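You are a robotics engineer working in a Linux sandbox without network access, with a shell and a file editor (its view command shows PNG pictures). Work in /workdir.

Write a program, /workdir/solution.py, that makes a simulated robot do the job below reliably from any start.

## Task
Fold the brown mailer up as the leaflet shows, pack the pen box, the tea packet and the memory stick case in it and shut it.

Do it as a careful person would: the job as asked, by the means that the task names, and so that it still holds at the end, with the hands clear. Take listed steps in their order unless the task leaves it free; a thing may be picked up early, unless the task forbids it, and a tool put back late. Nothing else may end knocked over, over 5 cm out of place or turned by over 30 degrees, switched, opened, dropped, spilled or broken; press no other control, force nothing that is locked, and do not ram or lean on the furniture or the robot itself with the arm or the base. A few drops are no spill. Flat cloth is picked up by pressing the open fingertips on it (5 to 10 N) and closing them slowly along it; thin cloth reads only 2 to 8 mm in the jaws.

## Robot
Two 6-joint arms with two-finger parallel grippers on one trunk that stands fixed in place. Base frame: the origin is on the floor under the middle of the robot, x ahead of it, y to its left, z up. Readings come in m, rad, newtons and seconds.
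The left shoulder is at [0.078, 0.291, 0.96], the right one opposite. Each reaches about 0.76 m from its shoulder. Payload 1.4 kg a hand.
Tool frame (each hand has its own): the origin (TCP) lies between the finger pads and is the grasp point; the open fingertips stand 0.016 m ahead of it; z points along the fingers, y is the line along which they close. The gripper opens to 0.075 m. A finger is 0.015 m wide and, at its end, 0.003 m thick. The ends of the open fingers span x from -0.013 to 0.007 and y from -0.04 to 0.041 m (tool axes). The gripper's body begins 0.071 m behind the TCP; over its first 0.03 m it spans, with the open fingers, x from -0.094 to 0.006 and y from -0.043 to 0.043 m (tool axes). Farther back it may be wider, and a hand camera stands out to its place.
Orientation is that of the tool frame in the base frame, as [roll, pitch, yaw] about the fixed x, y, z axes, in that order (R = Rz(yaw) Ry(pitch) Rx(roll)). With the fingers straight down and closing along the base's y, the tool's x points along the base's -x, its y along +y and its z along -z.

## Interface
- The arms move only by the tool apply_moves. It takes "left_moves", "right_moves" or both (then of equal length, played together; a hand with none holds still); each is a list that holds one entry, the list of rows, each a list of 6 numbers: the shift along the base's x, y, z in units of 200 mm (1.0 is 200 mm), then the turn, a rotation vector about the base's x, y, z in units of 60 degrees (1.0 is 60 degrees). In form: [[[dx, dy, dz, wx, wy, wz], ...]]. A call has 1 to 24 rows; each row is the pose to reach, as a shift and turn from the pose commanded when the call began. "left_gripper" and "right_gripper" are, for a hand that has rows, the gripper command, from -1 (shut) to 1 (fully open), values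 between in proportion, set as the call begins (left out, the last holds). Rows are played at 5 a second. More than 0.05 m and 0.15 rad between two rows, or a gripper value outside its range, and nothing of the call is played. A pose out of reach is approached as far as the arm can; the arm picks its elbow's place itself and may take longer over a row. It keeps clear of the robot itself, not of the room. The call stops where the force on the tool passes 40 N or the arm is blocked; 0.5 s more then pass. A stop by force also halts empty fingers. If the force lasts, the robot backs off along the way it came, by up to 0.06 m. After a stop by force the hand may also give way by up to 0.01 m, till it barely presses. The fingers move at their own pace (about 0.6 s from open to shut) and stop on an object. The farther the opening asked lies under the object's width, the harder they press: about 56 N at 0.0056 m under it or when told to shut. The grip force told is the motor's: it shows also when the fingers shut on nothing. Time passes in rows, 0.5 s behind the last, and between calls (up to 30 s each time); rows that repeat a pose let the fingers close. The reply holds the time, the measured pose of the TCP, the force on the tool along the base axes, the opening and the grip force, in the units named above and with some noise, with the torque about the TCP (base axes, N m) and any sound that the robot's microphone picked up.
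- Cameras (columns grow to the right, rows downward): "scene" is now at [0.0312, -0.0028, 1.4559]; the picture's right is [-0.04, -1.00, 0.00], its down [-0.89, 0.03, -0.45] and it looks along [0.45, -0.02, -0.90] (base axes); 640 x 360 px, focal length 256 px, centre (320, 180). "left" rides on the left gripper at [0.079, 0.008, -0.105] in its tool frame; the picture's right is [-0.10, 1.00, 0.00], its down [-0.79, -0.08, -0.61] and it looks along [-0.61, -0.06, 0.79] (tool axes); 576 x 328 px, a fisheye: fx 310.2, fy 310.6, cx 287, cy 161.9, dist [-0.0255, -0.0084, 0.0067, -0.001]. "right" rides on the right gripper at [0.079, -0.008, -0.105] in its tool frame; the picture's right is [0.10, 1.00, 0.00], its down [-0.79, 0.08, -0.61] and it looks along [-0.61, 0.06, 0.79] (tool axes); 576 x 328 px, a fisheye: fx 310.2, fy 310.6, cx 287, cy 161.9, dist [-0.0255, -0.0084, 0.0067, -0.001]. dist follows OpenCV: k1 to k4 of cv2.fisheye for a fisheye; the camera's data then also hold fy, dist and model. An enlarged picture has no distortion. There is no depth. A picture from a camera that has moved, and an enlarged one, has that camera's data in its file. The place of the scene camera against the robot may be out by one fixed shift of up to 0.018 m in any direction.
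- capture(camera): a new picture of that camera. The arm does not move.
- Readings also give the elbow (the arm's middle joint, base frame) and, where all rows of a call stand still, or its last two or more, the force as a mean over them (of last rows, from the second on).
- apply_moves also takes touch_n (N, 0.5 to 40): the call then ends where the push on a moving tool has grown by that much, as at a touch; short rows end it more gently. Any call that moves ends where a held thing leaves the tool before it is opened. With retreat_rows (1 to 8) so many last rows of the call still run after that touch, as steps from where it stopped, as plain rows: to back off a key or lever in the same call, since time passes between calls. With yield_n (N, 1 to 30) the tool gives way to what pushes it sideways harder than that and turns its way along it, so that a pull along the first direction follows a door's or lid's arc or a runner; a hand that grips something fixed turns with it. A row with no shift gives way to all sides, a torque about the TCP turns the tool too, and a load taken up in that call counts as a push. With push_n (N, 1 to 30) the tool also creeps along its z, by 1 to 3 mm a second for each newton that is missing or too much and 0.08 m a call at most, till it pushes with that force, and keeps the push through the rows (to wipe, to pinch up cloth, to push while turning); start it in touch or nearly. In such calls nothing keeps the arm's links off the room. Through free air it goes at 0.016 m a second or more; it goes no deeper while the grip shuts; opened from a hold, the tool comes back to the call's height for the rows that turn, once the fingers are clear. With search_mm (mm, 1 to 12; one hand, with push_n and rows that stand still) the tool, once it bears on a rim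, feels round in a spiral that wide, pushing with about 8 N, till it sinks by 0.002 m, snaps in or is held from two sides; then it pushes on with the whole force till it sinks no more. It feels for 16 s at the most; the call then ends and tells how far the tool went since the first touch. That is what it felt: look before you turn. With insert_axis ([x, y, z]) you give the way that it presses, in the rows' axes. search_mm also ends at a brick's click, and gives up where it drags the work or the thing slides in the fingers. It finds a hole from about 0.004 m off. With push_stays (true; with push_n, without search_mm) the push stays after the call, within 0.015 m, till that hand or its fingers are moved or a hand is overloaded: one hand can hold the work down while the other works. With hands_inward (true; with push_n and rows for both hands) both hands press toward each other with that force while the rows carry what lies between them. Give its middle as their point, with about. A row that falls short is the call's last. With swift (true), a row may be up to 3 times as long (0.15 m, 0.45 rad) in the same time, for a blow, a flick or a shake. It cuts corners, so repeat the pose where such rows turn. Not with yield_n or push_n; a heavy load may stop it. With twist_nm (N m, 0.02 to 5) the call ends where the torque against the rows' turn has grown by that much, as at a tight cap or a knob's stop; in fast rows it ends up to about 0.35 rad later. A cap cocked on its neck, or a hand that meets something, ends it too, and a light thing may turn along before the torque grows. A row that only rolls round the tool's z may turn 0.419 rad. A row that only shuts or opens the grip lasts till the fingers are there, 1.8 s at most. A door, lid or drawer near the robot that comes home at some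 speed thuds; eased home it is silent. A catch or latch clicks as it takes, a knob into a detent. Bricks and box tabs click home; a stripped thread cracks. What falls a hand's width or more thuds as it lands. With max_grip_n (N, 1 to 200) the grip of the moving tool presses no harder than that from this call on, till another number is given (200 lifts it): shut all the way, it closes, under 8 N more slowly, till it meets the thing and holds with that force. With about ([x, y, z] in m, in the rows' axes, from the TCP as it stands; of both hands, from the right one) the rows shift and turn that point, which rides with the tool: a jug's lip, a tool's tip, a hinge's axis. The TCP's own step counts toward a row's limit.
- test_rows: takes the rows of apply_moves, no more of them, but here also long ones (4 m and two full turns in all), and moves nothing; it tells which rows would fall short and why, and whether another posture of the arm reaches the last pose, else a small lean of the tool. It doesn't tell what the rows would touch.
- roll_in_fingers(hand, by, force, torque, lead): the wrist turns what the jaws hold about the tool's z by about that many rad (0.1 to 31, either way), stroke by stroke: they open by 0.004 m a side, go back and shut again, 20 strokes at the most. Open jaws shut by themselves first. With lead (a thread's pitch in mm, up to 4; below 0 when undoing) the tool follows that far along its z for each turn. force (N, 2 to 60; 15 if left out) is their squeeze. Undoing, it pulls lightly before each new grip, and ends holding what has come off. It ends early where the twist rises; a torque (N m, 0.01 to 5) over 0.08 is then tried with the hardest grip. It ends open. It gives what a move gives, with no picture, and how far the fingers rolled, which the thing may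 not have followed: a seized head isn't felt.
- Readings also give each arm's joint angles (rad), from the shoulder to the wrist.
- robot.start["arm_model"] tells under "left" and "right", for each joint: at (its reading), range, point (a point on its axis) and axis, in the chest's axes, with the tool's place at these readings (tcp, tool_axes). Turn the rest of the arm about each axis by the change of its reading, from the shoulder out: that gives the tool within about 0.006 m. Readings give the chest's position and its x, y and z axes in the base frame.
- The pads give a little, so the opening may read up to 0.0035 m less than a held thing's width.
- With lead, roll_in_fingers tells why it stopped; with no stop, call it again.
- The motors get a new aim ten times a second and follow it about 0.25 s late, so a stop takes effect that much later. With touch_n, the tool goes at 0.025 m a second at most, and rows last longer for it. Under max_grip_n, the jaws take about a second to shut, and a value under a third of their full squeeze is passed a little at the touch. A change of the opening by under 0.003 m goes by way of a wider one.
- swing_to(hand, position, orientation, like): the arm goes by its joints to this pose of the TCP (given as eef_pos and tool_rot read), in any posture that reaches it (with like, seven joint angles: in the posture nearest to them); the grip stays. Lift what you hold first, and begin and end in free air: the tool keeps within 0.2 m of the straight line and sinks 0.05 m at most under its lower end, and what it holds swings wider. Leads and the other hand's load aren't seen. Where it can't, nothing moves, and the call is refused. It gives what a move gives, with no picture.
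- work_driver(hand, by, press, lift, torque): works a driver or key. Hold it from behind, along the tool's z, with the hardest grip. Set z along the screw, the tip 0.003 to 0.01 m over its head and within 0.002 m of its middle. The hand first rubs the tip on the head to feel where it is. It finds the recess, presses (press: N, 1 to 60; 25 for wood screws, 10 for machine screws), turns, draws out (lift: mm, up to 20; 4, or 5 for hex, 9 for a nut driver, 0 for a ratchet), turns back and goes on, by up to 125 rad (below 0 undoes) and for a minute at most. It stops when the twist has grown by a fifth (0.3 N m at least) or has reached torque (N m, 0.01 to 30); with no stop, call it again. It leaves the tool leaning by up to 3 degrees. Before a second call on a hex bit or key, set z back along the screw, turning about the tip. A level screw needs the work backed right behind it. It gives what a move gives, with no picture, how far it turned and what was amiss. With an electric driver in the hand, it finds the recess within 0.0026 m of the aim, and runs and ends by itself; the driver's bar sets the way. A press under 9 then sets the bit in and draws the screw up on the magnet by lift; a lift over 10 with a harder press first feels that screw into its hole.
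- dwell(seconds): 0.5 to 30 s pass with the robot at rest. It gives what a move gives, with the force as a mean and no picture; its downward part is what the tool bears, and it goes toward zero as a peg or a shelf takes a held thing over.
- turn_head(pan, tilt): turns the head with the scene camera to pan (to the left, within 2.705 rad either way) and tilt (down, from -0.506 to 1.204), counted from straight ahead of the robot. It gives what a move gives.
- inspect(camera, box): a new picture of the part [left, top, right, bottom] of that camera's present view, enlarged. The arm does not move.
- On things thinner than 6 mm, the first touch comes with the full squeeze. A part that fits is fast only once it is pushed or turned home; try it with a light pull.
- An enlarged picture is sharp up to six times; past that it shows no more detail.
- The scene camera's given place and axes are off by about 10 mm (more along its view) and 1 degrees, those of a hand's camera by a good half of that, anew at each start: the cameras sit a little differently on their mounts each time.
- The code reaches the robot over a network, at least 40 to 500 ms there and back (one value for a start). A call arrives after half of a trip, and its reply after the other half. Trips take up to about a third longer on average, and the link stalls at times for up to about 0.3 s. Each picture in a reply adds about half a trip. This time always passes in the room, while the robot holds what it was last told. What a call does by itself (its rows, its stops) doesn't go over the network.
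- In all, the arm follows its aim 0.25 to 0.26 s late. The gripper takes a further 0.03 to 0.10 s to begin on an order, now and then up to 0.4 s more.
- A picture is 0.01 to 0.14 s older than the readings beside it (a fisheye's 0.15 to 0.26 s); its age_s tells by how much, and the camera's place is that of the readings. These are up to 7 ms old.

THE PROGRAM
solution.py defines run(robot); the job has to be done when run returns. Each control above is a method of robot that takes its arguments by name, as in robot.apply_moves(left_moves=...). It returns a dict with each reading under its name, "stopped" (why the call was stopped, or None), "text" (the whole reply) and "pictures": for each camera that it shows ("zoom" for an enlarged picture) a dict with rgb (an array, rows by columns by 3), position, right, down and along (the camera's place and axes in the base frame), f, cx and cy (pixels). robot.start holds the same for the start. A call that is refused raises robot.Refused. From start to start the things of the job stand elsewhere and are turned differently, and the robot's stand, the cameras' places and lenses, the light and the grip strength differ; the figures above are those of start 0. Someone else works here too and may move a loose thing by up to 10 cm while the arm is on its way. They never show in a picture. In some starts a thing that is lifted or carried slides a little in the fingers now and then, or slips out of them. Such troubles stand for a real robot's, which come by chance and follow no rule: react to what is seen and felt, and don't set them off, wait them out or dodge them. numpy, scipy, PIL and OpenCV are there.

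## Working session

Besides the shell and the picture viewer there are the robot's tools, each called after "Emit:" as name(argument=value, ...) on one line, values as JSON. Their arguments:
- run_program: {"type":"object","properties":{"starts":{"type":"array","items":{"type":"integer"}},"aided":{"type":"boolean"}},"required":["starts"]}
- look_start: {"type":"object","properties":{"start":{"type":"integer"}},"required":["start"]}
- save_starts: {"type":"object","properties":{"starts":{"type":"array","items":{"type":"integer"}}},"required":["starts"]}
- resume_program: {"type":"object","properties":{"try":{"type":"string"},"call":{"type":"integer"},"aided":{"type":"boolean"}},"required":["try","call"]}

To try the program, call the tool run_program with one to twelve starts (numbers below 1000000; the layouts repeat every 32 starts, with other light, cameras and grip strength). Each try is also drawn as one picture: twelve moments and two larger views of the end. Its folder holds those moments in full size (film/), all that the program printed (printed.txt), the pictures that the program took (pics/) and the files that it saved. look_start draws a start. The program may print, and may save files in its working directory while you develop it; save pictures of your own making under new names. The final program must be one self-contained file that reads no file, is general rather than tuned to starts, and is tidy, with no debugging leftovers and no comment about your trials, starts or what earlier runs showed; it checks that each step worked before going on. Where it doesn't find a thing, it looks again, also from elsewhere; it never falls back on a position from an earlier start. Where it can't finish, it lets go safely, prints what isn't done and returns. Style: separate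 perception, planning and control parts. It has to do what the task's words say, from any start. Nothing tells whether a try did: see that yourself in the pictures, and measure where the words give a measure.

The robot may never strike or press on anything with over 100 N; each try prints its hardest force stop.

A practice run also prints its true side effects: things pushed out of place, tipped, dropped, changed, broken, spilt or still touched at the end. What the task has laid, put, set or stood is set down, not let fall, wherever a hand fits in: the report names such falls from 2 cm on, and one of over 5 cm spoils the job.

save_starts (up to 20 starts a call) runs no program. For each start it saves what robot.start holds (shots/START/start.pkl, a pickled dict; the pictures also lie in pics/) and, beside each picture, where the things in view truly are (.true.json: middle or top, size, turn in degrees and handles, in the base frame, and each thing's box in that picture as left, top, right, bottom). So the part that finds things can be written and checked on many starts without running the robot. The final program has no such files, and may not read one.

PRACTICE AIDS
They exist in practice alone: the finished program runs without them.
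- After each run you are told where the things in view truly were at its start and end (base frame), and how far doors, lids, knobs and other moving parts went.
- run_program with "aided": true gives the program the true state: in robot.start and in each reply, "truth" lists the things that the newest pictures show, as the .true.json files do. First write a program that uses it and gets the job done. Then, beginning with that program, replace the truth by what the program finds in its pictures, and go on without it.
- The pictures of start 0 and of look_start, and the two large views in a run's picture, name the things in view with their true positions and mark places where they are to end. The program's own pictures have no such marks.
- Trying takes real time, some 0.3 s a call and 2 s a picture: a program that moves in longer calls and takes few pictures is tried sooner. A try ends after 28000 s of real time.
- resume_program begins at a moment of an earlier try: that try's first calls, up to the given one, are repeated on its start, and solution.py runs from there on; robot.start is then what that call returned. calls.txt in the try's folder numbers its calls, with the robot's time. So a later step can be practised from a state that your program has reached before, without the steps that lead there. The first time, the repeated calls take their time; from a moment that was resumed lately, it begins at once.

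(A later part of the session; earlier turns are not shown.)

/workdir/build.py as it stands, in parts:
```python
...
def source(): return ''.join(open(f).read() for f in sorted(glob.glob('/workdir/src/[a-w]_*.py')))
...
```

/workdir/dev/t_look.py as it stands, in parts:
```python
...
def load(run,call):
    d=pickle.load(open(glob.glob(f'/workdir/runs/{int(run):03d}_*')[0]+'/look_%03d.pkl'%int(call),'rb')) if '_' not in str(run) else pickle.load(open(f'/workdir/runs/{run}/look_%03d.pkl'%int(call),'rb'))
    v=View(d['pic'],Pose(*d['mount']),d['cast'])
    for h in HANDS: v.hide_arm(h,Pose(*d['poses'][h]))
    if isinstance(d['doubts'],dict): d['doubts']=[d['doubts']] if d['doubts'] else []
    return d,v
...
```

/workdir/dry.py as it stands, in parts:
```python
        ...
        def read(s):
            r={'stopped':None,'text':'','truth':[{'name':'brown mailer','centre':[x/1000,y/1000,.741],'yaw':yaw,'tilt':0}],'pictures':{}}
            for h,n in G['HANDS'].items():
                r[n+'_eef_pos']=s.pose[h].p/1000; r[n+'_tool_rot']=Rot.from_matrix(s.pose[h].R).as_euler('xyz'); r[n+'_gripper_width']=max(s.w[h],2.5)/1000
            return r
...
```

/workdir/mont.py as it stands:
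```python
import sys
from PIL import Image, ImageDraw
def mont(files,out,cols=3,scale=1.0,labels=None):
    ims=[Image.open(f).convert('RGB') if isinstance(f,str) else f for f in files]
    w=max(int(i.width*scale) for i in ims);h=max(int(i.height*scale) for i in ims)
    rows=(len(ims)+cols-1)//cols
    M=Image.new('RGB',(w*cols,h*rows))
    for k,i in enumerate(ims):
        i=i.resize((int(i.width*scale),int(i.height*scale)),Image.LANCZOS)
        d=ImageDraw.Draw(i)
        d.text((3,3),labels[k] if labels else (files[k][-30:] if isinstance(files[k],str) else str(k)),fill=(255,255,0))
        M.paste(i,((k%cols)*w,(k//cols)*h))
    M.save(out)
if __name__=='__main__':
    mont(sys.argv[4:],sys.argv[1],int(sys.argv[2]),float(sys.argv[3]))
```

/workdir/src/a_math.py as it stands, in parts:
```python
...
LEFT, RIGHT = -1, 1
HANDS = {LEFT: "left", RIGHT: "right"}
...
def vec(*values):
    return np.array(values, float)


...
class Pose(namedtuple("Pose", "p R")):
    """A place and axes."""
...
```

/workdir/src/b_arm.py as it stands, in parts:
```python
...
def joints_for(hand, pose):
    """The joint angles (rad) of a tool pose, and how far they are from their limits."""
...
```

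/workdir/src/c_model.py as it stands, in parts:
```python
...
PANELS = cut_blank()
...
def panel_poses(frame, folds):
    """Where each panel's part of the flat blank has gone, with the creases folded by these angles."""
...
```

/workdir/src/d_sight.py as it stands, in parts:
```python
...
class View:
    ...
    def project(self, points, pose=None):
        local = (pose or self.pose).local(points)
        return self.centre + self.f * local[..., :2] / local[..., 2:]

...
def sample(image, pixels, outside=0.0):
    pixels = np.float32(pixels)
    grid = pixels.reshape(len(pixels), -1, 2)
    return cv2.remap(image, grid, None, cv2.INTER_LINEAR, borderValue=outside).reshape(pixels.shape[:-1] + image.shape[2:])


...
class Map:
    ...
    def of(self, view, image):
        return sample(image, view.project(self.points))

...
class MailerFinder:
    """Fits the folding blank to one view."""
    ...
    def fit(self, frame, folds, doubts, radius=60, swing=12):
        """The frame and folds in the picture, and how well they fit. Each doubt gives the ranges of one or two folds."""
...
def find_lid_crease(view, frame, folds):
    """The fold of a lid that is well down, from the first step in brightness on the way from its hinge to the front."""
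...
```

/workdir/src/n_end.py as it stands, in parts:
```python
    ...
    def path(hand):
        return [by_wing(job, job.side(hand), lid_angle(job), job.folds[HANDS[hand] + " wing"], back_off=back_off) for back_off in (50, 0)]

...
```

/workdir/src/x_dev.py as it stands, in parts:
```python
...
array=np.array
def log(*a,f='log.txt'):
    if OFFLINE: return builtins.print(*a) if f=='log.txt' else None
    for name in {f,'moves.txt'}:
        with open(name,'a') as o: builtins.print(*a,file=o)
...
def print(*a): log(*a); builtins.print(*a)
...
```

```bash
cd /workdir && awk '$1>=245 && $1<=262' runs/081_start1/moves.txt | cut -c1-190; awk '$1>=244 && $1<=260' runs/081_start10/moves.txt | cut -c1-190; grep -h -i -E "fall|fell|drop" runs/081_start1/printed.txt runs/081_start10/printed.txt; sed -n '252p' runs/081_start1/calls.txt | cut -c1-300
```

```text
245 look q0.99 e-5,-2,-0.1  @367,31,-95
246 things t@297,-269 e-5,2,2 m@522,-243 e-2,-2,3
247 take:8 r[301 -41  49] F[ 0.3  0.1 -1.5] w75.1 R1  @367,31,-95
248 things t none
249 straddle:6 r[301 -42   3] F[ 0.2  0.2 -2.3] w75.1 R1  @367,31,-95
250 take:14 r[302 -42   2] F[-0.  -0.  -0.3] w51.4 R2  @367,31,-95
251 take:18 r[304 -45  45] F[-0.7 -0.3  2.2] w50.6 R3  @367,31,-95
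252 put_in:9 r[200 -14 105] F[0. 0. 0.] w10.9 R2  @367,31,-95
253 withdraw:3 r[201 -14 105] F[-0.3  0.  -0. ] w0.2 R1 l[ 389 -136  173] F[ 0.  -0.   0.1] w26.3 R1  @367,31,-95
254 withdraw:6 r[202 -14 105] F[-0.3  0.  -0. ] w12.1 R1 l[ 389 -136  173] F[ 0.  -0.   0.1] w38.4 R1  @367,31,-95
255 withdraw:7 r[204 -17 163] F[-0.5  0.1  1.3] w12.1 R1 l[ 388 -137  231] F[0.1 0.2 1.9] w38.4 R1  @367,31,-95
256 rest:6 r[468 -63 175] F[-0.4  0.4 -0.3] w12.1 R2 l[ 390 -137  176] F[ 0.1 -0.  -1.5] w38.4 R1  @367,31,-95
257 look q0.99 e-5,-2,-0.1  @367,31,-95
258 things t@322,-197 e-4,0,0 m@522,-243 e-2,-2,3
259 take:8 r[232 -23  50] F[-0.4  0.1 -1.8] w75.2 R1  @367,31,-95
260 things t none
261 straddle:6 r[231 -24   3] F[-0.3  0.1 -1.3] w75.2 R1  @367,31,-95
262 take:14 r[232 -24   3] F[-0.4 -0.  -0.6] w51.1 R2  @367,31,-95
244 things t@475,-305 e-7,5,1 m@584,-254 e-4,2,1
245 take:8 r[336  84  49] F[-0.3 -0.1 -0.3] w74.9 R4  @391,33,-90
246 things t@475,-305 e-11,5,1
247 straddle:6 r[335  82   2] F[-0.   0.  -0.7] w74.9 R3  @391,33,-90
248 take:14 r[336  84   3] F[-0.1  0.  -0.1] w50.4 R1  @391,33,-90
249 take:18 r[336  81  43] F[-0.2 -0.2  2. ] w51.4 R2  @391,33,-90
250 put_in:9 r[329  74  49] F[0. 0. 0.] w16.4 R3  @391,33,-90
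251 withdraw:3 r[330  77  49] F[-0.1 -0.4  0.4] w0.0 R1 l[ 394 -129  172] F[ 0.1 -0.   0.1] w26.3 R0  @391,33,-90
252 withdraw:6 r[330  75  49] F[-0.1 -0.1  0.3] w12.0 R2 l[ 394 -129  172] F[ 0.1 -0.1  0.1] w37.9 R1  @391,33,-90
253 withdraw:7 r[340  75 101] F[-0.3 -0.3  2.5] w12.0 R3 l[ 393 -130  229] F[0.1 0.1 1.9] w37.9 R1  @391,33,-90
254 rest:6 r[ 467 -119  171] F[-0.  -0.6  1.8] w12.0 R1 l[ 394 -128  176] F[ 0.2 -0.2 -1.5] w37.9 R1  @391,33,-90
255 look q0.98 e-5,2,-0.4  @391,33,-90
256 things t@467,-307 e-9,5,0 m@584,-254 e-4,2,1
257 take:8 r[341  76  50] F[-0.7 -0.2 -0.4] w74.8 R1  @391,33,-90
258 things t@467,-307 e-11,5,-2
259 straddle:6 r[338  75   2] F[-0.3 -0.2 -0.1] w74.8 R4  @391,33,-90
260 take:14 r[339  76   2] F[-0.4 -0.3  0.9] w50.2 R5  @391,33,-90
252 542.9 s apply_moves
```

```bash
cd /workdir && python3 - <<'EOF'
import glob,re,numpy as np
seen=set()
for d in sorted(glob.glob('runs/0[78]*_*'),reverse=True):
    s=d.split('_')[1]
    t=open(d+'/moves.txt').read() if glob.glob(d+'/moves.txt') else ''
    if s in seen or 'fold_front_ears done' not in t: continue
    seen.add(s); out=s
    for key in('pin:3','let_go:5','unpin:3','fold_front_ear:12'):
        out+=' |'+key
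        for h in 'lr':
            v=[float(m) for m in re.findall(r'\d+ '+key+' '+h+r'\[[^\]]*\] F\[\s*\S+\s+\S+\s+(\S+?)\s*\]',t)]
            out+=' %s%.1f'%(h,np.median(v)) if v else ''
    print(out)
EOF
grep -h "!! 112" runs/081_start11/moves.txt | cut -c1-300; head -c 1500 runs/081_start11/printed.txt; ls runs/081_start11 | head -8
```

```text
start8 |pin:3 l-1.1 r-1.0 |let_go:5 l1.6 r1.8 |unpin:3 l1.2 r1.6 |fold_front_ear:12 l1.8 r1.5
start31 |pin:3 l-0.8 r-2.3 |let_go:5 l1.4 r1.5 |unpin:3 l0.7 r1.3 |fold_front_ear:12 l1.4 r0.6
start21 |pin:3 l-1.2 r-1.0 |let_go:5 l1.5 r1.9 |unpin:3 l1.1 r1.3 |fold_front_ear:12 l1.6 r1.5
start11 |pin:3 l-2.5 r-1.4 |let_go:5 l7.0 r1.8 |unpin:3 l2.2 r1.3 |fold_front_ear:12 l6.4 r2.4
start10 |pin:3 l-1.5 r-1.4 |let_go:5 l1.4 r0.9 |unpin:3 l0.8 r1.3 |fold_front_ear:12 l1.7 r1.7
start1 |pin:3 l-1.3 r-1.3 |let_go:5 l1.4 r1.5 |unpin:3 l1.1 r1.9 |fold_front_ear:12 l1.3 r1.4
start9 |pin:3 l-1.7 r-1.2 |let_go:5 l1.6 r2.0 |unpin:3 l1.0 r1.1 |fold_front_ear:12 l1.8 r1.5
start4 |pin:3 l-1.3 r-1.0 |let_go:5 l1.9 r2.5 |unpin:3 l1.1 r1.3 |fold_front_ear:12 l2.3 r1.5
start6 |pin:3 l-1.1 r-1.6 |let_go:5 l1.6 r1.2 |unpin:3 l0.8 r1.1 |fold_front_ear:12 l2.2 r1.1
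start22 |pin:3 l-1.3 r-0.4 |let_go:5 l1.2 r1.6 |unpin:3 l0.9 r1.1 |fold_front_ear:12 l1.5 r1.2
start12 |pin:3 l-1.2 r-0.8 |let_go:5 l2.2 r2.2 |unpin:3 l0.9 r1.7 |fold_front_ear:12 l1.5 r1.7
start7 |pin:3 l-1.4 r-1.9 |let_go:5 l1.4 r2.2 |unpin:3 l1.0 r0.7 |fold_front_ear:12 l1.7 r1.8
start2 |pin:3 l-1.6 r-1.3 |let_go:5 l2.1 r1.1 |unpin:3 l1.1 r1.1 |fold_front_ear:12 l2.4 r1.6
start0 |pin:3 l-1.2 r-1.2 |let_go:5 l1.5 r1.4 |unpin:3 l0.8 r1.3 |fold_front_ear:12 l1.6 r1.4
start3 |pin:3 l-0.9 r-1.7 |let_go:5 l1.6 r1.6 |unpin:3 l1.1 r0.8 |fold_front_ear:12 l1.7 r2.0
  !! 112 raise_front_wall:6 stopped in row 2 (right hand): the force on the tool passed its limit at 40 N (the readings are from after the stop); the commanded pose is now the measured one
Stopped: folding the left outer wall: the jaws missed the card. Not done: fold left side, pack, bend tuck, bend wings, shut
calls.txt
film
film.png
log.txt
look_010.pkl
look_034.pkl
look_040.pkl
look_046.pkl
```

```bash
cd /workdir && grep -E "^[0-9]+ rest:6" runs/081_start11/moves.txt | grep -o -E "^[0-9]+|l\[[^]]*\] F\[[^]]*\]" | tr '\n' ' ' | sed 's/ \([0-9]* l\[\)/\n\1/g' | cut -c1-90 | head -24; python3 - <<'EOF'
import glob,pickle,sys
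sys.path.insert(0,'.'); import build
exec(build.source())
np.set_printoptions(precision=3,suppress=True,linewidth=170); array=np.array
for run in ('081_start11','081_start10'):
  for f in sorted(glob.glob(f'runs/{run}/state_*.pkl'))[:8]:
    st=pickle.load(open(f,'rb')); r=st['reading']; A=eval(st['arms'])
    out=f[-7:-4]
    for h in (LEFT,RIGHT):
        n=HANDS[h]; P=Pose(vec(*r[n+'_eef_pos'])*1000+A['offset'][h],Rotation.from_euler('xyz',r[n+'_tool_rot']).as_matrix())
        q=joints_for(h,P)[0]; qc=joints_for(h,A['command'][h])[0]; qa=np.array(r[n+'_joint angles'])
        out+=f' {n[0]} dq {np.round((qc-q)*1000).astype(int)} model {np.abs(np.delete(qa,2)-q).max():.2f}'
    print(out)
print(qa,q)
EOF
```

```text
9 21 32
39 l[ 391 -131  172] F[-0.1 -0.1  1.7]
45 l[ 389 -131  170] F[0.1 0.  3.1]
52 l[ 386 -131  168] F[-0.  -0.2  4.1]
58 l[ 393 -129  172] F[-0.4 -0.2  1.6] 73
75 l[ 392 -133  174] F[0.4 0.1 0.2]
90 l[ 395 -127  174] F[-0.1 -0.6 -0.2] 92
106 l[ 392 -130  172] F[ 0.3 -0.2  1.3]
121 l[ 399 -127  163] F[-1.9  0.9  8.1] 131
135 l[ 405 -112  164] F[-2.5  1.2  8. ]
145 l[ 399 -104  159] F[-2.2  1.3 11.4] 149
159 l[398 -77 164] F[-1.7  0.7  7.6] 171
175 l[ 425 -129  166] F[-2.2  1.2  6.4] 205 227
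233 l[ 405 -119  178] F[-0.3  0.  -2.9]
242 l[397 -61 178] F[-0.3 -0.  -3. ]
251 l[330 -87 177] F[-0.2 -0.  -2.6]
262 l[276 -99 177] F[-0.4 -0.1 -2.2]
267 l[ 211 -137  177] F[-0.3 -0.2 -2.5] 
011 l dq [ -4  11 -14   7  -3  -6] model 0.00 r dq [ -9   4 -11  11  -2  -5] model 0.01
033 l dq [ -2   9 -12   7  -3  -5] model 0.00 r dq [-1  1  6 -1  1 12] model 0.00
059 l dq [ -1 -20  11   5  -4   2] model 0.02 r dq [ 2 -1 -4 -2  7  9] model 0.02
093 l dq [ -4 -12  13   3   0  -6] model 0.02 r dq [  0  -1 -15  15  -6   2] model 0.02
122 l dq [  1 -17 -28  39 -31   0] model 0.02 r dq [ 18   3  -6   0 -21  29] model 0.04
150 l dq [  6 -21 -43  51 -33   1] model 0.02 r dq [ 13   3 -17  10 -19  25] model 0.04
176 l dq [  6  -1 -34  37 -34  10] model 0.02 r dq [ 14 -11 -12  11 -21  18] model 0.04
234 l dq [  8 -11  26 -19   1   4] model 0.02 r dq [ 11  -2 -10   5 -18  11] model 0.04
011 l dq [  0   7 -11   2  -4   2] model 0.00 r dq [  6  12 -16  12  -3   7] model 0.01
022 l dq [  0   7 -10   2  -4   2] model 0.00 r dq [-12  -1  -3  12   3 -10] model 0.01
042 l dq [-12  -3  -3   1   1 -10] model 0.02 r dq [-18   4 -11   6  -1 -21] model 0.02
074 l dq [-2  2  4 -4  4 -3] model 0.02 r dq [ 4 -3 -9  9 -3  2] model 0.02
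102 l dq [-3 -2 -5  3  1 -3] model 0.02 r dq [ -7  17 -13   1   1  -2] model 0.02
130 l dq [-7 -4  2 -1  5 -8] model 0.02 r dq [-7  1 -9 12  1  9] model 0.02
146 l dq [  3  12 -12   4   4  11] model 0.02 r dq [ -1  16 -12  -1  -4   1] model 0.02
194 l dq [ -7   8 -10   3   5  -7] model 0.02 r dq [ -3   5 -10  10   1  -4] model 0.02
[-0.536  0.04   0.     1.99   1.107  1.573 -0.099] [-0.551  0.054  1.974  1.108  1.57  -0.115]
```

```bash
cd /workdir && for d in runs/081_* runs/078_start4 runs/078_start9 runs/076_start6 runs/076_start12 runs/076_start22; do echo $d $(grep -E "match_fingertips:4" $d/moves.txt | grep -o -E "[lr]\[[^]]*\]" | tr -s ' ' | tr '\n' ' '); done; awk '$1>=289 && $1<=353' runs/081_start8/moves.txt | grep -v -E "rest:6" | cut -c1-200
```

```text
runs/081_start1 r[45 87 -1] r[54 11 -1] l[50 13 1]
runs/081_start10 r[ 50 -63 9] r[51 12 7] l[50 13 5]
runs/081_start11 r[133 -2 10] r[51 13 6] l[50 14 5]
runs/081_start21 r[206 -17 5] r[52 12 2] l[51 12 5]
runs/081_start31 r[210 8 1] r[51 13 1] l[50 13 3]
runs/081_start8 r[135 -1 4] r[51 11 3] l[50 13 4]
runs/078_start4 r[209 -16 6] r[52 13 4] l[52 13 6]
runs/078_start9 r[135 -4 1] r[53 11 1] l[50 13 7]
runs/076_start6 r[ 50 -64 8] r[52 12 7] l[51 12 1]
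runs/076_start12 r[ 49 -65 4] r[50 13 5] l[51 13 3]
runs/076_start22 r[134 0 4] r[52 12 4] l[52 13 6]
289 look q0.99 lid -1/? tuck 49/? e-4,1,-0.8  @388,35,-92
290 take_wings:4 r[132  72 132] F[-0.8  0.1 -1.1] w45.0 R1 l[134  69 125] F[-0.3  0.   0.8] w45.4 R2  @388,35,-92
291 take_wings:5 r[132  70 131] F[-0.6  0.2 -0.9] w2.0 R1 l[134  70 124] F[-0.1 -0.3  1. ] w2.0 R1 Rw=0 lid=-2 @386,36,-93
292 wings_in:12 r[131  99  94] F[-1.2  2.1 -3.5] w2.0 R5 l[135 105  95] F[-0.6 -0.3 -2.5] w2.0 R3  @478,33,-93
293 wings_in:14 r[ 82  85 130] F[-0.2 -0.7 -4. ] w2.0 R6 l[ 86  81 121] F[-0.1 -1.1 -2.3] w2.0 R3 Rw=94 lid=14 Lw=90 @459,32,-91
294 wings_in:16 r[ 83  69 108] F[-0.4 -0.2 -4. ] w2.0 R3 l[ 86  67 101] F[-0.4 -0.3 -2.8] w2.0 R3 Rw=95 @460,32,-90
295 wings_in:17 r[ 87  67 104] F[-0.8  0.8 -0.9] w12.1 R1 l[ 87  67 101] F[-0.4  0.1 -0.1] w12.4 R1 Rw=87 Lw=86 @460,32,-90
296 wings_in:18 r[ 86  40 103] F[ 0.2 -2.   1. ] w12.1 R1 l[ 86  40 101] F[ 0.1 -3.2  1.9] w12.5 R1 Rw=86 @448,34,-92
297 wings_in:20 r[162 -40 150] F[ 0.5 -0.4  0.4] w12.0 R3 l[165 -41 149] F[ 0.1 -0.3  0.3] w12.4 R3 Rw=40 lid=22 Lw=79 @423,68,-98
299 look q0.73 lid 31/22 tuck 52/48 Lw 74/79 Rw 41/40 e0,-0,-0.5  @423,68,-98
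300 take_wings:4 r[122   9 111] F[-2.   2.5 -1.8] w45.4 R3  @423,68,-98
301 take_wings:5 r[119  11 115] F[-1.3  2.  -1.8] w2.4 R1 lid=28 Lw=82 @427,74,-98 T2
302 lift_lid:4 r[119  28 123] F[ 2.7 -1.7 -2. ] w2.4 R2 Rw=28 lid=27 @420,91,-110 T23
303 let_go:3 r[116  31 128] F[ 0.9 -0.7  0.2] w2.4 R1 Rw=36 lid=10 Lwt=89 @426,82,-103 T6
304 let_go:4 r[116  31 127] F[ 1.3 -1.1  0.7] w30.1 R1 lid=23 @432,81,-99
305 let_go:5 r[141   9 146] F[ 2.9 -2.6  2.9] w30.1 R2 Rw=40 lid=26 @432,80,-99
307 look q1.00 lid 31/26 tuck 53/47 Lw 43/49 Rw 41/40 e-3,0,-0.8  @432,80,-99
308 take_wings:4 r[121   9 109] F[-0.6  0.9 -0.5] w45.1 R3 l[120   6 110] F[-1.9  4.2 -2.4] w44.8 R2  @432,80,-99
309 take_wings:5 r[121  13 112] F[ 0.2 -0.7  0.1] w2.2 R3 l[125  10 112] F[-2.5  3.4 -2.2] w2.1 R3 Rw=43 Lw=45 @434,81,-99 T1
310 wings_in:12 r[136  57  92] F[-2.6  2.1 -3.6] w2.1 R6 l[140  59  94] F[-2.2  1.9 -3.1] w2.1 R5 Rw=0 Lw=1 @475,73,-100
312 wings_in:14 r[ 82  38 123] F[ 0.4 -1.4 -2.4] w2.3 R4 l[ 87  34 121] F[-0.4 -0.1 -3. ] w2.1 R2 Rw=93 Lw=91 @462,75,-98
313 wings_in:16 r[83 20 99] F[ 0.   0.4 -2.6] w2.3 R6 l[87 21 99] F[-0.6  0.1 -2.8] w2.1 R2 Rw=92 Lw=92 @461,77,-99
314 wings_in:17 r[87 21 99] F[-0.5  0.6 -0. ] w12.4 R2 l[ 88  22 102] F[-0.8 -0.4  0.5] w12.4 R2 Rw=85 Lw=87 @461,77,-99
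318 wings_in:18 r[ 86  -4 105] F[0. 0. 0.] w12.1 R2 l[ 86  10 106] F[-0.  0.  0.] w12.4 R1  @447,77,-100
319 withdraw:3 r[ 86  -4 104] F[ 0.1 -0.1  0.1] w12.1 R2 l[ 86  10 106] F[ 0. -0.  0.] w12.4 R2  @447,77,-100
320 withdraw:6 r[ 85  -4 106] F[ 0.4 -0.3 -0.2] w24.4 R2 l[ 85  10 107] F[ 0.3 -0.1 -0. ] w24.3 R2 Rw=84 Lw=85 @447,77,-100
321 withdraw:7 r[ 78 -54 125] F[ 1.2 -0.1 -0.4] w24.4 R2 l[ 82 -40 126] F[0.6 0.7 0. ] w24.3 R3  @446,78,-100
323 look q0.98 lid 31/31 tuck 47/47 Lw 84/85 Rw 88/? e-3,-0,-0.9  @446,78,-100
325 tuck_in:20 l[-10  72  57] F[-0.3  0.5 -0.5] w0.4 R6 lid=32 @438,78,-98
326 tuck_in:22 r[ -3  -1 205] F[-0.1  0.8 -0.4] w58.1 R6  @438,78,-98
327 tuck_in:23 r[ -3 -24 168] F[-0.3  1.1 -1.1] w58.1 R5 l[-10  71  57] F[-0.2  0.6 -0.4] w0.4 R4 Rw=88 lid=43 tuck=62 Lw=88 @438,78,-98
331 tuck_in:24 r[ -1 -26 161] F[0. 0. 0.] w58.1 R5 l[-11  67  55] F[-0.  0.  0.] w0.4 R3 lid=45 tuck=67 @438,78,-98
332 withdraw:3 r[ -2 -27 162] F[ 0.   0.2 -0.1] w58.1 R1 l[-11  67  55] F[-0.  0. -0.] w0.4 R2  @438,78,-98
333 withdraw:6 r[ -2 -27 162] F[ 0.   0.2 -0.2] w70.2 R2 l[-11  69  56] F[ 0.2 -0.4  0.1] w12.1 R2 lid=46 @434,79,-98
334 withdraw:7 r[ 22 -45 206] F[ 0.6 -0.7  1.5] w70.2 R2 l[24 72 99] F[ 0.6 -0.2  0.1] w12.1 R3 tuck=48 @434,79,-97
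336 look q0.99 lid 47/46 tuck 47/48 e-3,-0,-1.2  @434,79,-97
338 tuck_in:20 l[-12  73  58] F[ 0.7 -0.6  0. ] w0.0 R4  @432,79,-97
339 tuck_in:22 r[  2 -30 174] F[-0.6  0.4 -0.6] w58.4 R4  @432,79,-97
340 tuck_in:23 r[  3 -29 158] F[0.  0.6 0.5] w58.4 R3 l[-13  72  58] F[ 0.7 -0.5  0. ] w0.0 R2 tuck=64 @432,79,-97
341 tuck_in:24 r[  4 -26 139] F[-0.6  2.2 -1.5] w58.4 R3 l[-13  72  58] F[ 0.8 -1.8  0.1] w0.0 R3 lid=49 tuck=86 @432,79,-97
342 tuck_in:25 r[  4 -10 124] F[-0.1  2.7 -1.3] w58.6 R4 l[-13  70  59] F[ 0.5 -2.7 -0.3] w0.0 R2 tuck=107 @432,79,-97
343 tuck_in:26 r[  3   2 114] F[-0.2  2.4 -1.2] w58.6 R8 l[-13  70  59] F[ 0.5 -2.9 -0.3] w0.0 R3 tuck=119 @432,79,-97
344 tuck_in:27 r[ 3 -5 83] F[-0.1  0.7 -3.1] w58.0 R5 l[-13  71  60] F[ 0.4 -1.2 -0.5] w0.0 R3 lid=71 tuck=121 @432,79,-97
345 tuck_in:30 r[ 3 -8 87] F[ 0.5 -1.  -4.9] w58.1 R5 l[-12  72  59] F[ 0.4 -0.3 -0.4] w0.0 R3 tuck=116 @432,79,-97
346 tuck_in:30 r[  4 -15  87] F[ 1.1 -2.  -3.5] w74.9 R7 l[-12  72  60] F[ 0.3 -0.4 -0.5] w0.0 R2 lid=73 tuck=98 @431,79,-97
347 tuck_in:32 r[ 31 -27 149] F[ 0.7 -0.4  1.9] w74.9 R4  @421,70,-99
348 tuck_in:33 l[ 85  90 122] F[ 0.5  0.1 -1. ] w0.0 R1  @421,70,-99
350 look q0.96 lid 53/73 tuck 66/98 e-3,-0,-0.3  @421,70,-99
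353 press_lid:8 r[ 17  -4 122] F[-0.2 -0.1  0.5] w0.2 R6  @421,70,-99
```

```bash
cd /workdir && ls runs/081_start8/pics/*zoom.png | tail -9 | tr '\n' ' '; python3 mont.py v/a.png 3 0.8 $(ls runs/081_start8/pics/*zoom.png | tail -9 | head -6)
```

```text
runs/081_start8/pics/347_zoom.png runs/081_start8/pics/355_zoom.png runs/081_start8/pics/372_zoom.png runs/081_start8/pics/386_zoom.png runs/081_start8/pics/401_zoom.png runs/081_start8/pics/410_zoom.png runs/081_start8/pics/417_zoom.png runs/081_start8/pics/425_zoom.png runs/081_start8/pics/432_zoom.png 
```

View /workdir/v/a.png

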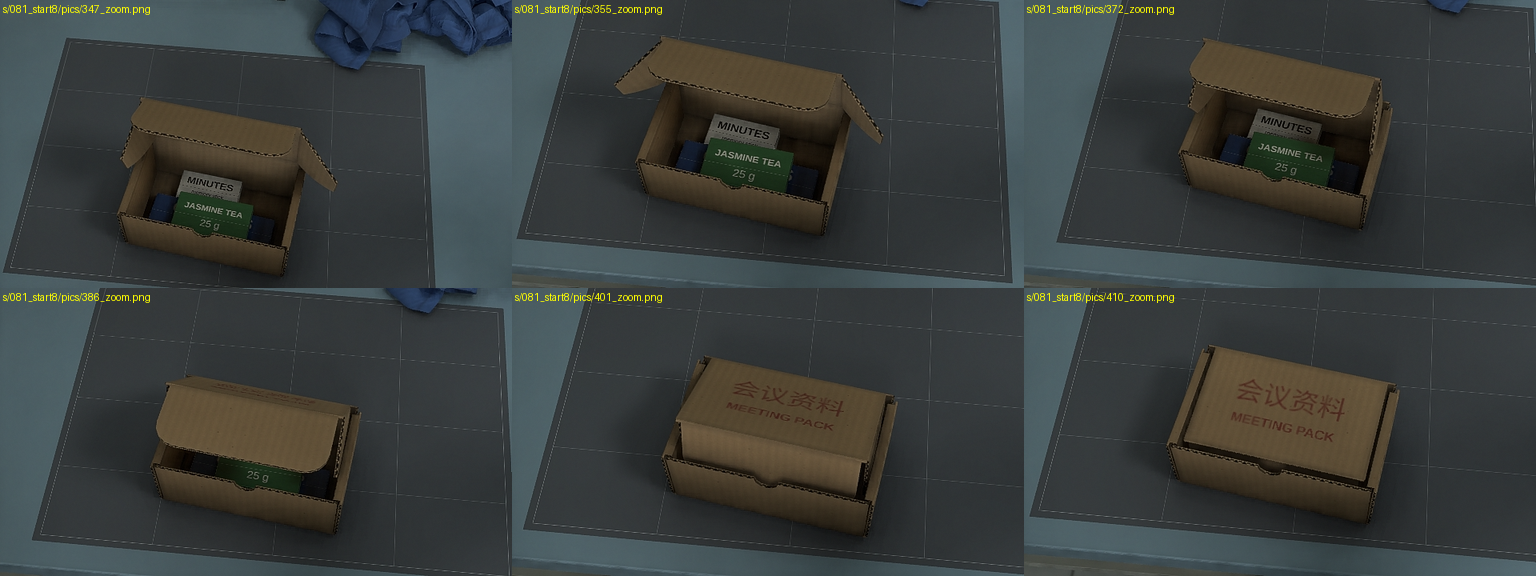

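```bash
cd /workdir && for d in runs/081_start{1,10,21,31} runs/078_start{4,9}; do echo $d; grep -E "wings_in:(16|17|18|20)" $d/moves.txt | cut -c1-175; done; cat dev/t_look.py
```

```text
runs/081_start1
314 wings_in:16 r[89 69 98] F[-0.9  1.2 -2.6] w2.2 R4 l[ 83  71 105] F[-0.1  2.1 -4.4] w2.0 R5  @448,31,-96
315 wings_in:17 r[90 68 98] F[-1.1  2.3 -0.5] w12.1 R1 l[ 85  70 100] F[-0.1  0.1  0.3] w11.9 R2 Lw=86 Rw=86 @447,31,-95
316 wings_in:18 r[ 86  44 105] F[ 0.1 -0.9  0.6] w12.1 R2 l[ 86  44 104] F[-0.1 -1.   0.8] w11.9 R2  @446,31,-96
317 wings_in:20 r[167 -43 151] F[-0.8  1.2 -1.8] w12.1 R2 l[164 -41 149] F[ 0.2 -0.1  0.3] w11.9 R3  @446,31,-96
runs/081_start10
303 wings_in:16 r[ 81  62 104] F[ 0.8 -2.8 -2.4] w2.2 R4 l[86 59 99] F[-0.3 -1.  -2.6] w2.1 R2 Rw=95 @453,35,-87
304 wings_in:17 r[ 87  60 101] F[-0.2 -1.   0.1] w12.5 R1 l[ 85  58 102] F[-0.4  0.9 -0.4] w12.2 R2 Lw=87 Rw=87 @452,34,-87
305 wings_in:18 r[ 86  33 100] F[ 0.6 -3.5  2. ] w12.0 R2 l[ 85  31 104] F[ 0.1 -0.   0.4] w12.2 R2  @452,34,-87
306 wings_in:20 r[167 -40 149] F[ 0.  -0.7  0.6] w12.0 R3 l[164 -42 150] F[ 0.1  0.3 -0.3] w12.2 R4  @452,34,-87
runs/081_start21
337 wings_in:16 r[ 86  75 108] F[-0.9  0.4 -4.5] w2.2 R2 l[ 82  72 101] F[ 0.3  0.2 -3. ] w2.2 R6  @465,34,-90
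338 wings_in:17 r[ 87  72 103] F[-0.9  1.6 -1.1] w12.4 R1 l[86 72 99] F[-0.1 -0.   0.2] w12.0 R1 Low=90 Lw=87 Rw=88 @465,36,-91
339 wings_in:18 r[ 85  46 103] F[ 0.4 -2.3  1.4] w12.4 R2 l[ 86  45 101] F[ 0.2 -2.5  1.7] w12.0 R2 Rw=87 @462,36,-92
340 wings_in:20 r[165 -41 150] F[ 0.1 -0.   0. ] w12.4 R3 l[165 -42 150] F[-0.   0.1 -0.1] w12.0 R4  @462,37,-92
runs/081_start31
320 wings_in:16 r[88 71 98] F[-0.6 -0.9 -2.2] w1.9 R3 l[ 80  70 107] F[ 0.1  2.  -4.7] w2.0 R5  @451,30,-95 T1
321 wings_in:17 r[87 69 97] F[-0.4  0.1  0.6] w12.0 R1 l[ 85  68 102] F[-0.3  1.9 -0.7] w12.2 R1 Rw=86 Lw=87 @450,33,-94
322 wings_in:18 r[ 85  44 104] F[ 0.5 -2.5  1.1] w11.9 R2 l[ 85  42 102] F[ 0.2 -1.3  1.1] w12.2 R2  @446,34,-95
323 wings_in:20 r[165 -41 151] F[-0.1  0.2 -0.4] w11.9 R3 l[162 -40 149] F[ 0.6 -0.7  0.9] w12.2 R2  @446,36,-96
runs/078_start4
343 wings_in:16 r[ 95  62 100] F[-2.1 -0.3 -3.5] w2.1 R3 l[ 74  60 106] F[ 1.4  2.1 -4.2] w2.4 R8 Rw=93 Lw=92 @445,26,-95 T6
344 wings_in:17 r[90 61 99] F[-0.8 -0.6  0.1] w12.2 R1 l[ 81  61 106] F[ 0.3  0.9 -0.9] w12.5 R1 Rw=88 Lw=87 @453,31,-96
345 wings_in:18 r[ 89  36 102] F[ 0.2 -3.8  1.8] w12.2 R1 l[ 86  34 103] F[ 0.2 -3.   1.6] w12.5 R2 Rw=87 @450,32,-97
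346 wings_in:20 r[165 -41 151] F[-0.3  0.5 -0.8] w12.2 R3 l[163 -41 149] F[ 0.5 -0.7  1. ] w12.5 R2  @450,32,-97
runs/078_start9
283 wings_in:16 r[ 88  68 100] F[-0.8 -0.6 -2.8] w2.3 R3 l[ 78  67 106] F[ 0.6  1.5 -4.2] w2.1 R2 Lw=90 @453,26,-93 T1
284 wings_in:17 r[88 66 98] F[-0.6  0.1  0.4] w12.1 R1 l[ 84  67 102] F[ 0.1  0.  -0. ] w12.2 R3 Low=90 Lbe=90 Lw=87 Rw=87 @454,28,-93
285 wings_in:18 r[ 85  40 104] F[ 0.3 -2.   1.2] w12.0 R2 l[ 86  40 103] F[ 0.3 -3.2  1.8] w12.2 R2  @452,29,-94
286 wings_in:20 r[163 -42 148] F[ 0.6 -0.4  0.8] w12.0 R4 l[164 -41 148] F[ 0.4 -0.5  0.8] w12.2 R4  @452,29,-94
"""t_look.py RUN:CALL ... : redo a look offline, draw the fit"""
import sys,glob,pickle,time; sys.path.insert(0,'/workdir'); import build
exec(build.source()); from mont import mont; from PIL import Image
def load(run,call):
    d=pickle.load(open(glob.glob(f'/workdir/runs/{int(run):03d}_*')[0]+'/look_%03d.pkl'%int(call),'rb')) if '_' not in str(run) else pickle.load(open(f'/workdir/runs/{run}/look_%03d.pkl'%int(call),'rb'))
    v=View(d['pic'],Pose(*d['mount']),d['cast'])
    for h in HANDS: v.hide_arm(h,Pose(*d['poses'][h]))
    if isinstance(d['doubts'],dict): d['doubts']=[d['doubts']] if d['doubts'] else []
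    return d,v
def draw(d,v,F,folds,im=None,col=(0,255,255)):
    im=d['pic']['rgb'].copy() if im is None else im; px,_,seen=Sketch(v,F,folds).edges()
    for p in px[seen]: cv2.circle(im,np.int32(p*16).tolist(),8,col,-1,shift=4)
    return im
if __name__=='__main__':
    ims=[]
    for a in sys.argv[1:]:
        d,v=load(*a.split(':')); F,f,q=MailerFinder(v).fit(Pose(*d['frame']),d['folds'],d['doubts'],*d['more'])
        print(a,'q%.2f'%q,{k:(round(f[k]),d['true'].get(k)) for g in d['doubts'] for k in g}); ims+=[Image.fromarray(d['pic']['rgb']),Image.fromarray(draw(d,v,F,f))]
    mont(ims,'/workdir/v/a.png',2,0.85,['']*len(ims))
```

```bash
cd /workdir && cat > dev/t_lid.py <<'EOF'
import sys; sys.argv=sys.argv[:1]+sys.argv[1:]
exec(open('/workdir/dev/t_look.py').read().split("if __name__")[0])
import os
cache='/workdir/dev/lid_cache.pkl'; C=pickle.load(open(cache,'rb')) if os.path.exists(cache) else {}
for f in sorted(glob.glob('/workdir/runs/0[7-9]*_*/look_*.pkl')+glob.glob('/workdir/runs/1*_*/look_*.pkl')):
    if f in C or int(f[-7:-4])<300 and f.split('/')[3]>'076': continue
    d=pickle.load(open(f,'rb'))
    if not d['doubts'] or 'lid' not in d['doubts'][0] or d['folds']['lid']!=90: C[f]=None; continue
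    d,v=load(f.split('/')[3],f[-7:-4]); F,fo,q=MailerFinder(v).fit(Pose(*d['frame']),d['folds'],d['doubts'],*d['more']); C[f]=(tuple(F),fo,q)
pickle.dump(C,open(cache,'wb'))
def each():
    for f,c in C.items():
        if c and c[1]['lid']>47:
            d,v=load(f.split('/')[3],f[-7:-4]); yield f.split('/')[3]+':'+f[-7:-4],d,v,Pose(*c[0]),c[1]
if __name__=='__main__':
  for name,d,v,F,fo in each():
    crease=[(h*x,PANELS['tuck'].hinge[1],0) for h in HANDS for x in range(53,71)]; o=[]
    for a in range(53,104,2):
        px=v.project(panel_poses(F,{**fo,'lid':a})['lid'].of(crease)); o.append(np.mean(sample(v.light,px-(0,2))-sample(v.light,px+(0,2))))
    print(name,'true',d['true'].get('lid'),'got',find_lid_crease(v,F,fo),' '.join('%d'%round(100*x) for x in o))
EOF
python3 dev/t_lid.py
```

```text
074_start0:307 true None got 66 0 0 0 0 0 0 1 -9 -5 -4 1 1 1 1 1 1 1 1 1 2 3 4 3 3 7 16
074_start0:315 true None got 94 0 1 0 0 0 0 0 0 1 0 0 1 1 0 0 0 1 0 1 0 2 4 2 48 70 6
074_start2:324 true None got 73 0 0 0 0 0 0 0 0 0 0 5 -24 -5 -2 1 1 1 2 2 3 2 4 6 6 4 8
074_start2:332 true None got 95 0 0 1 0 1 0 0 0 0 0 0 0 0 1 0 0 0 1 1 0 1 4 4 17 56 20
074_start7:335 true None got 69 0 0 0 0 0 -1 1 3 -21 -4 -3 1 0 1 1 1 1 1 2 4 4 6 5 4 12 30
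074_start7:343 true None got 93 0 1 0 0 0 0 0 0 0 1 -1 0 0 0 0 0 0 0 0 1 4 1 40 44 18 20
076_start12:309 true 65.7 got 55 -1 4 -4 0 -1 0 -14 -10 -5 0 0 -1 -1 -1 -1 0 1 0 0 2 1 1 1 2 3 6
076_start12:322 true None got 77 0 0 0 0 0 0 0 0 0 -1 0 0 4 -6 1 -4 2 4 4 5 6 6 6 8 14 26
076_start12:330 true None got 92 -1 0 0 0 0 0 0 0 0 0 0 0 0 0 0 0 1 1 0 2 5 1 42 30 16 28
076_start4:348 true 66.2 got 54 -2 -3 9 -6 -7 3 7 -32 -4 1 0 0 0 1 0 0 1 1 1 1 0 2 4 7 16 25
076_start4:361 true 63.8 got 53 -7 -1 0 1 3 -12 -15 -3 0 0 -1 -2 -3 1 1 1 0 0 1 0 0 0 1 3 6 14
076_start4:374 true 69.8 got 55 2 -4 -1 -3 1 -3 -3 6 -3 1 0 0 -22 1 1 0 0 1 3 2 1 3 6 10 22 34
076_start6:305 true 71.7 got 72 1 0 0 0 0 0 0 0 0 2 -11 -5 0 1 0 1 1 1 1 2 3 3 4 7 4 4
076_start6:313 true None got 93 1 0 0 1 0 0 0 0 1 0 -1 0 0 0 0 -1 0 0 0 1 4 1 21 25 13 24
078_start4:362 true None got 71 -2 -1 -1 0 0 0 0 0 0 5 -5 -1 -3 1 2 1 2 3 3 4 5 7 7 16 31 41
078_start4:370 true None got 92 0 0 -1 0 -3 -3 -3 -2 -1 -1 0 0 0 0 0 0 0 1 0 2 5 1 61 73 16 19
078_start9:302 true None got 71 0 0 0 0 0 0 0 0 0 6 -28 -7 -2 1 2 2 2 2 3 4 5 6 6 10 23 40
078_start9:310 true None got 94 -2 -1 0 0 0 0 0 0 0 0 -1 0 0 0 0 -1 0 0 1 0 3 5 -1 70 70 14
081_start1:333 true None got 73 0 0 0 0 0 1 0 -1 1 0 6 -14 -5 -1 2 2 2 3 3 4 6 8 9 12 28 46
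081_start1:341 true None got 92 -2 -1 -2 -1 0 0 0 -1 0 0 0 0 0 0 0 0 0 1 0 2 5 -1 49 38 25 34
081_start10:322 true None got 79 0 1 0 0 0 0 0 0 0 0 0 1 0 6 -22 -5 -2 4 5 7 6 7 7 15 33 47
081_start10:329 true None got 92 -1 1 1 1 0 0 0 0 0 1 0 0 0 0 0 0 0 1 0 3 5 3 34 16 32 33
081_start21:356 true None got 69 0 0 0 0 0 0 0 0 4 -11 -6 0 1 1 1 1 1 2 3 2 4 6 5 10 26 35
081_start21:364 true None got 94 0 0 0 0 0 0 0 0 0 0 0 0 0 0 0 0 0 0 1 0 2 5 2 67 76 13
081_start31:339 true None got 70 0 0 0 0 0 0 0 0 1 -2 -5 -6 1 1 2 1 1 2 2 4 4 4 6 8 21 35
081_start31:347 true None got 93 -2 -2 -2 -1 -1 0 -1 0 0 0 0 0 0 0 0 0 1 1 0 1 4 3 27 60 27 30
081_start8:350 true 73.4 got 71 -3 -1 0 -1 0 0 -1 0 0 4 -14 -5 -5 1 2 2 3 3 4 5 6 8 10 18 36 55
081_start8:359 true 98.2 got 59 -1 0 2 -4 -1 -4 -3 -1 0 -1 0 0 0 0 0 0 0 1 1 0 4 9 5 72 108 46
081_start8:366 true 98.2 got 59 0 0 2 -4 -2 -4 -2 -2 0 -1 0 0 0 0 0 0 0 1 1 0 4 9 5 73 107 45
081_start8:373 true 98.2 got 59 0 0 2 -4 -1 -4 -3 -1 0 -1 0 0 0 0 0 0 0 1 1 0 4 9 5 72 106 47
081_start8:380 true 98.2 got 59 -1 0 2 -4 -2 -4 -3 -2 0 -1 0 0 0 0 0 0 0 1 1 0 4 9 6 74 105 43
```

```bash
cd /workdir && cat > /tmp/t.py <<'EOF'
__name__='x'
exec(open('/workdir/dev/t_lid.py').read())
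for name,d,v,F,fo in each():
    red=np.log(v.rgb[...,0]+10)
    crease=[(x,PANELS['tuck'].hinge[1],0) for x in range(-74,75,2)]; o=[]
    for a in range(53,100):
        px=v.project(panel_poses(F,{**fo,'lid':a})['lid'].of(crease)); o.append(np.median(sample(red,px-(0,2.5))-sample(red,px+(0,2.5))))
    o=np.array(o); k=np.abs(o[:31]).argmax()
    print(name,d['true'].get('lid'),'max<84: %.3f at %d'%(o[k],53+k),'first',[53+int((np.abs(o)>t).argmax()) for t in (0.02,0.03,0.04)])
EOF
python3 /tmp/t.py
```

```text
074_start0:307 None max<84: -0.192 at 68 first [66, 66, 66]
074_start0:315 None max<84: 0.017 at 71 first [93, 94, 94]
074_start2:324 None max<84: -0.282 at 75 first [73, 73, 73]
074_start2:332 None max<84: 0.017 at 73 first [94, 95, 95]
074_start7:335 None max<84: -0.193 at 70 first [67, 67, 69]
074_start7:343 None max<84: 0.027 at 71 first [71, 92, 93]
076_start12:309 65.7 max<84: -0.118 at 65 first [53, 53, 64]
076_start12:322 None max<84: 0.057 at 77 first [67, 77, 77]
076_start12:330 None max<84: 0.042 at 70 first [70, 70, 70]
076_start4:348 66.2 max<84: -0.070 at 68 first [60, 61, 61]
076_start4:361 63.8 max<84: -0.048 at 63 first [54, 54, 62]
076_start4:374 69.8 max<84: -0.077 at 58 first [58, 58, 58]
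076_start6:305 71.7 max<84: -0.180 at 73 first [70, 70, 70]
076_start6:313 None max<84: 0.014 at 71 first [92, 92, 93]
078_start4:362 None max<84: -0.071 at 76 first [59, 71, 71]
078_start4:370 None max<84: 0.029 at 70 first [70, 92, 92]
078_start9:302 None max<84: -0.275 at 73 first [59, 59, 71]
078_start9:310 None max<84: 0.026 at 71 first [71, 93, 94]
081_start1:333 None max<84: -0.159 at 75 first [60, 72, 72]
081_start1:341 None max<84: 0.018 at 70 first [91, 92, 92]
081_start10:322 None max<84: -0.239 at 81 first [78, 78, 78]
081_start10:329 None max<84: 0.019 at 70 first [91, 91, 92]
081_start21:356 None max<84: -0.168 at 71 first [58, 68, 70]
081_start21:364 None max<84: 0.022 at 72 first [72, 94, 94]
081_start31:339 None max<84: -0.114 at 73 first [70, 70, 70]
081_start31:347 None max<84: 0.019 at 70 first [92, 92, 93]
081_start8:350 73.4 max<84: -0.191 at 74 first [58, 58, 71]
081_start8:359 98.2 max<84: 0.042 at 69 first [69, 69, 69]
081_start8:366 98.2 max<84: 0.041 at 69 first [69, 69, 69]
081_start8:373 98.2 max<84: 0.042 at 69 first [69, 69, 69]
081_start8:380 98.2 max<84: 0.048 at 69 first [69, 69, 69]
```

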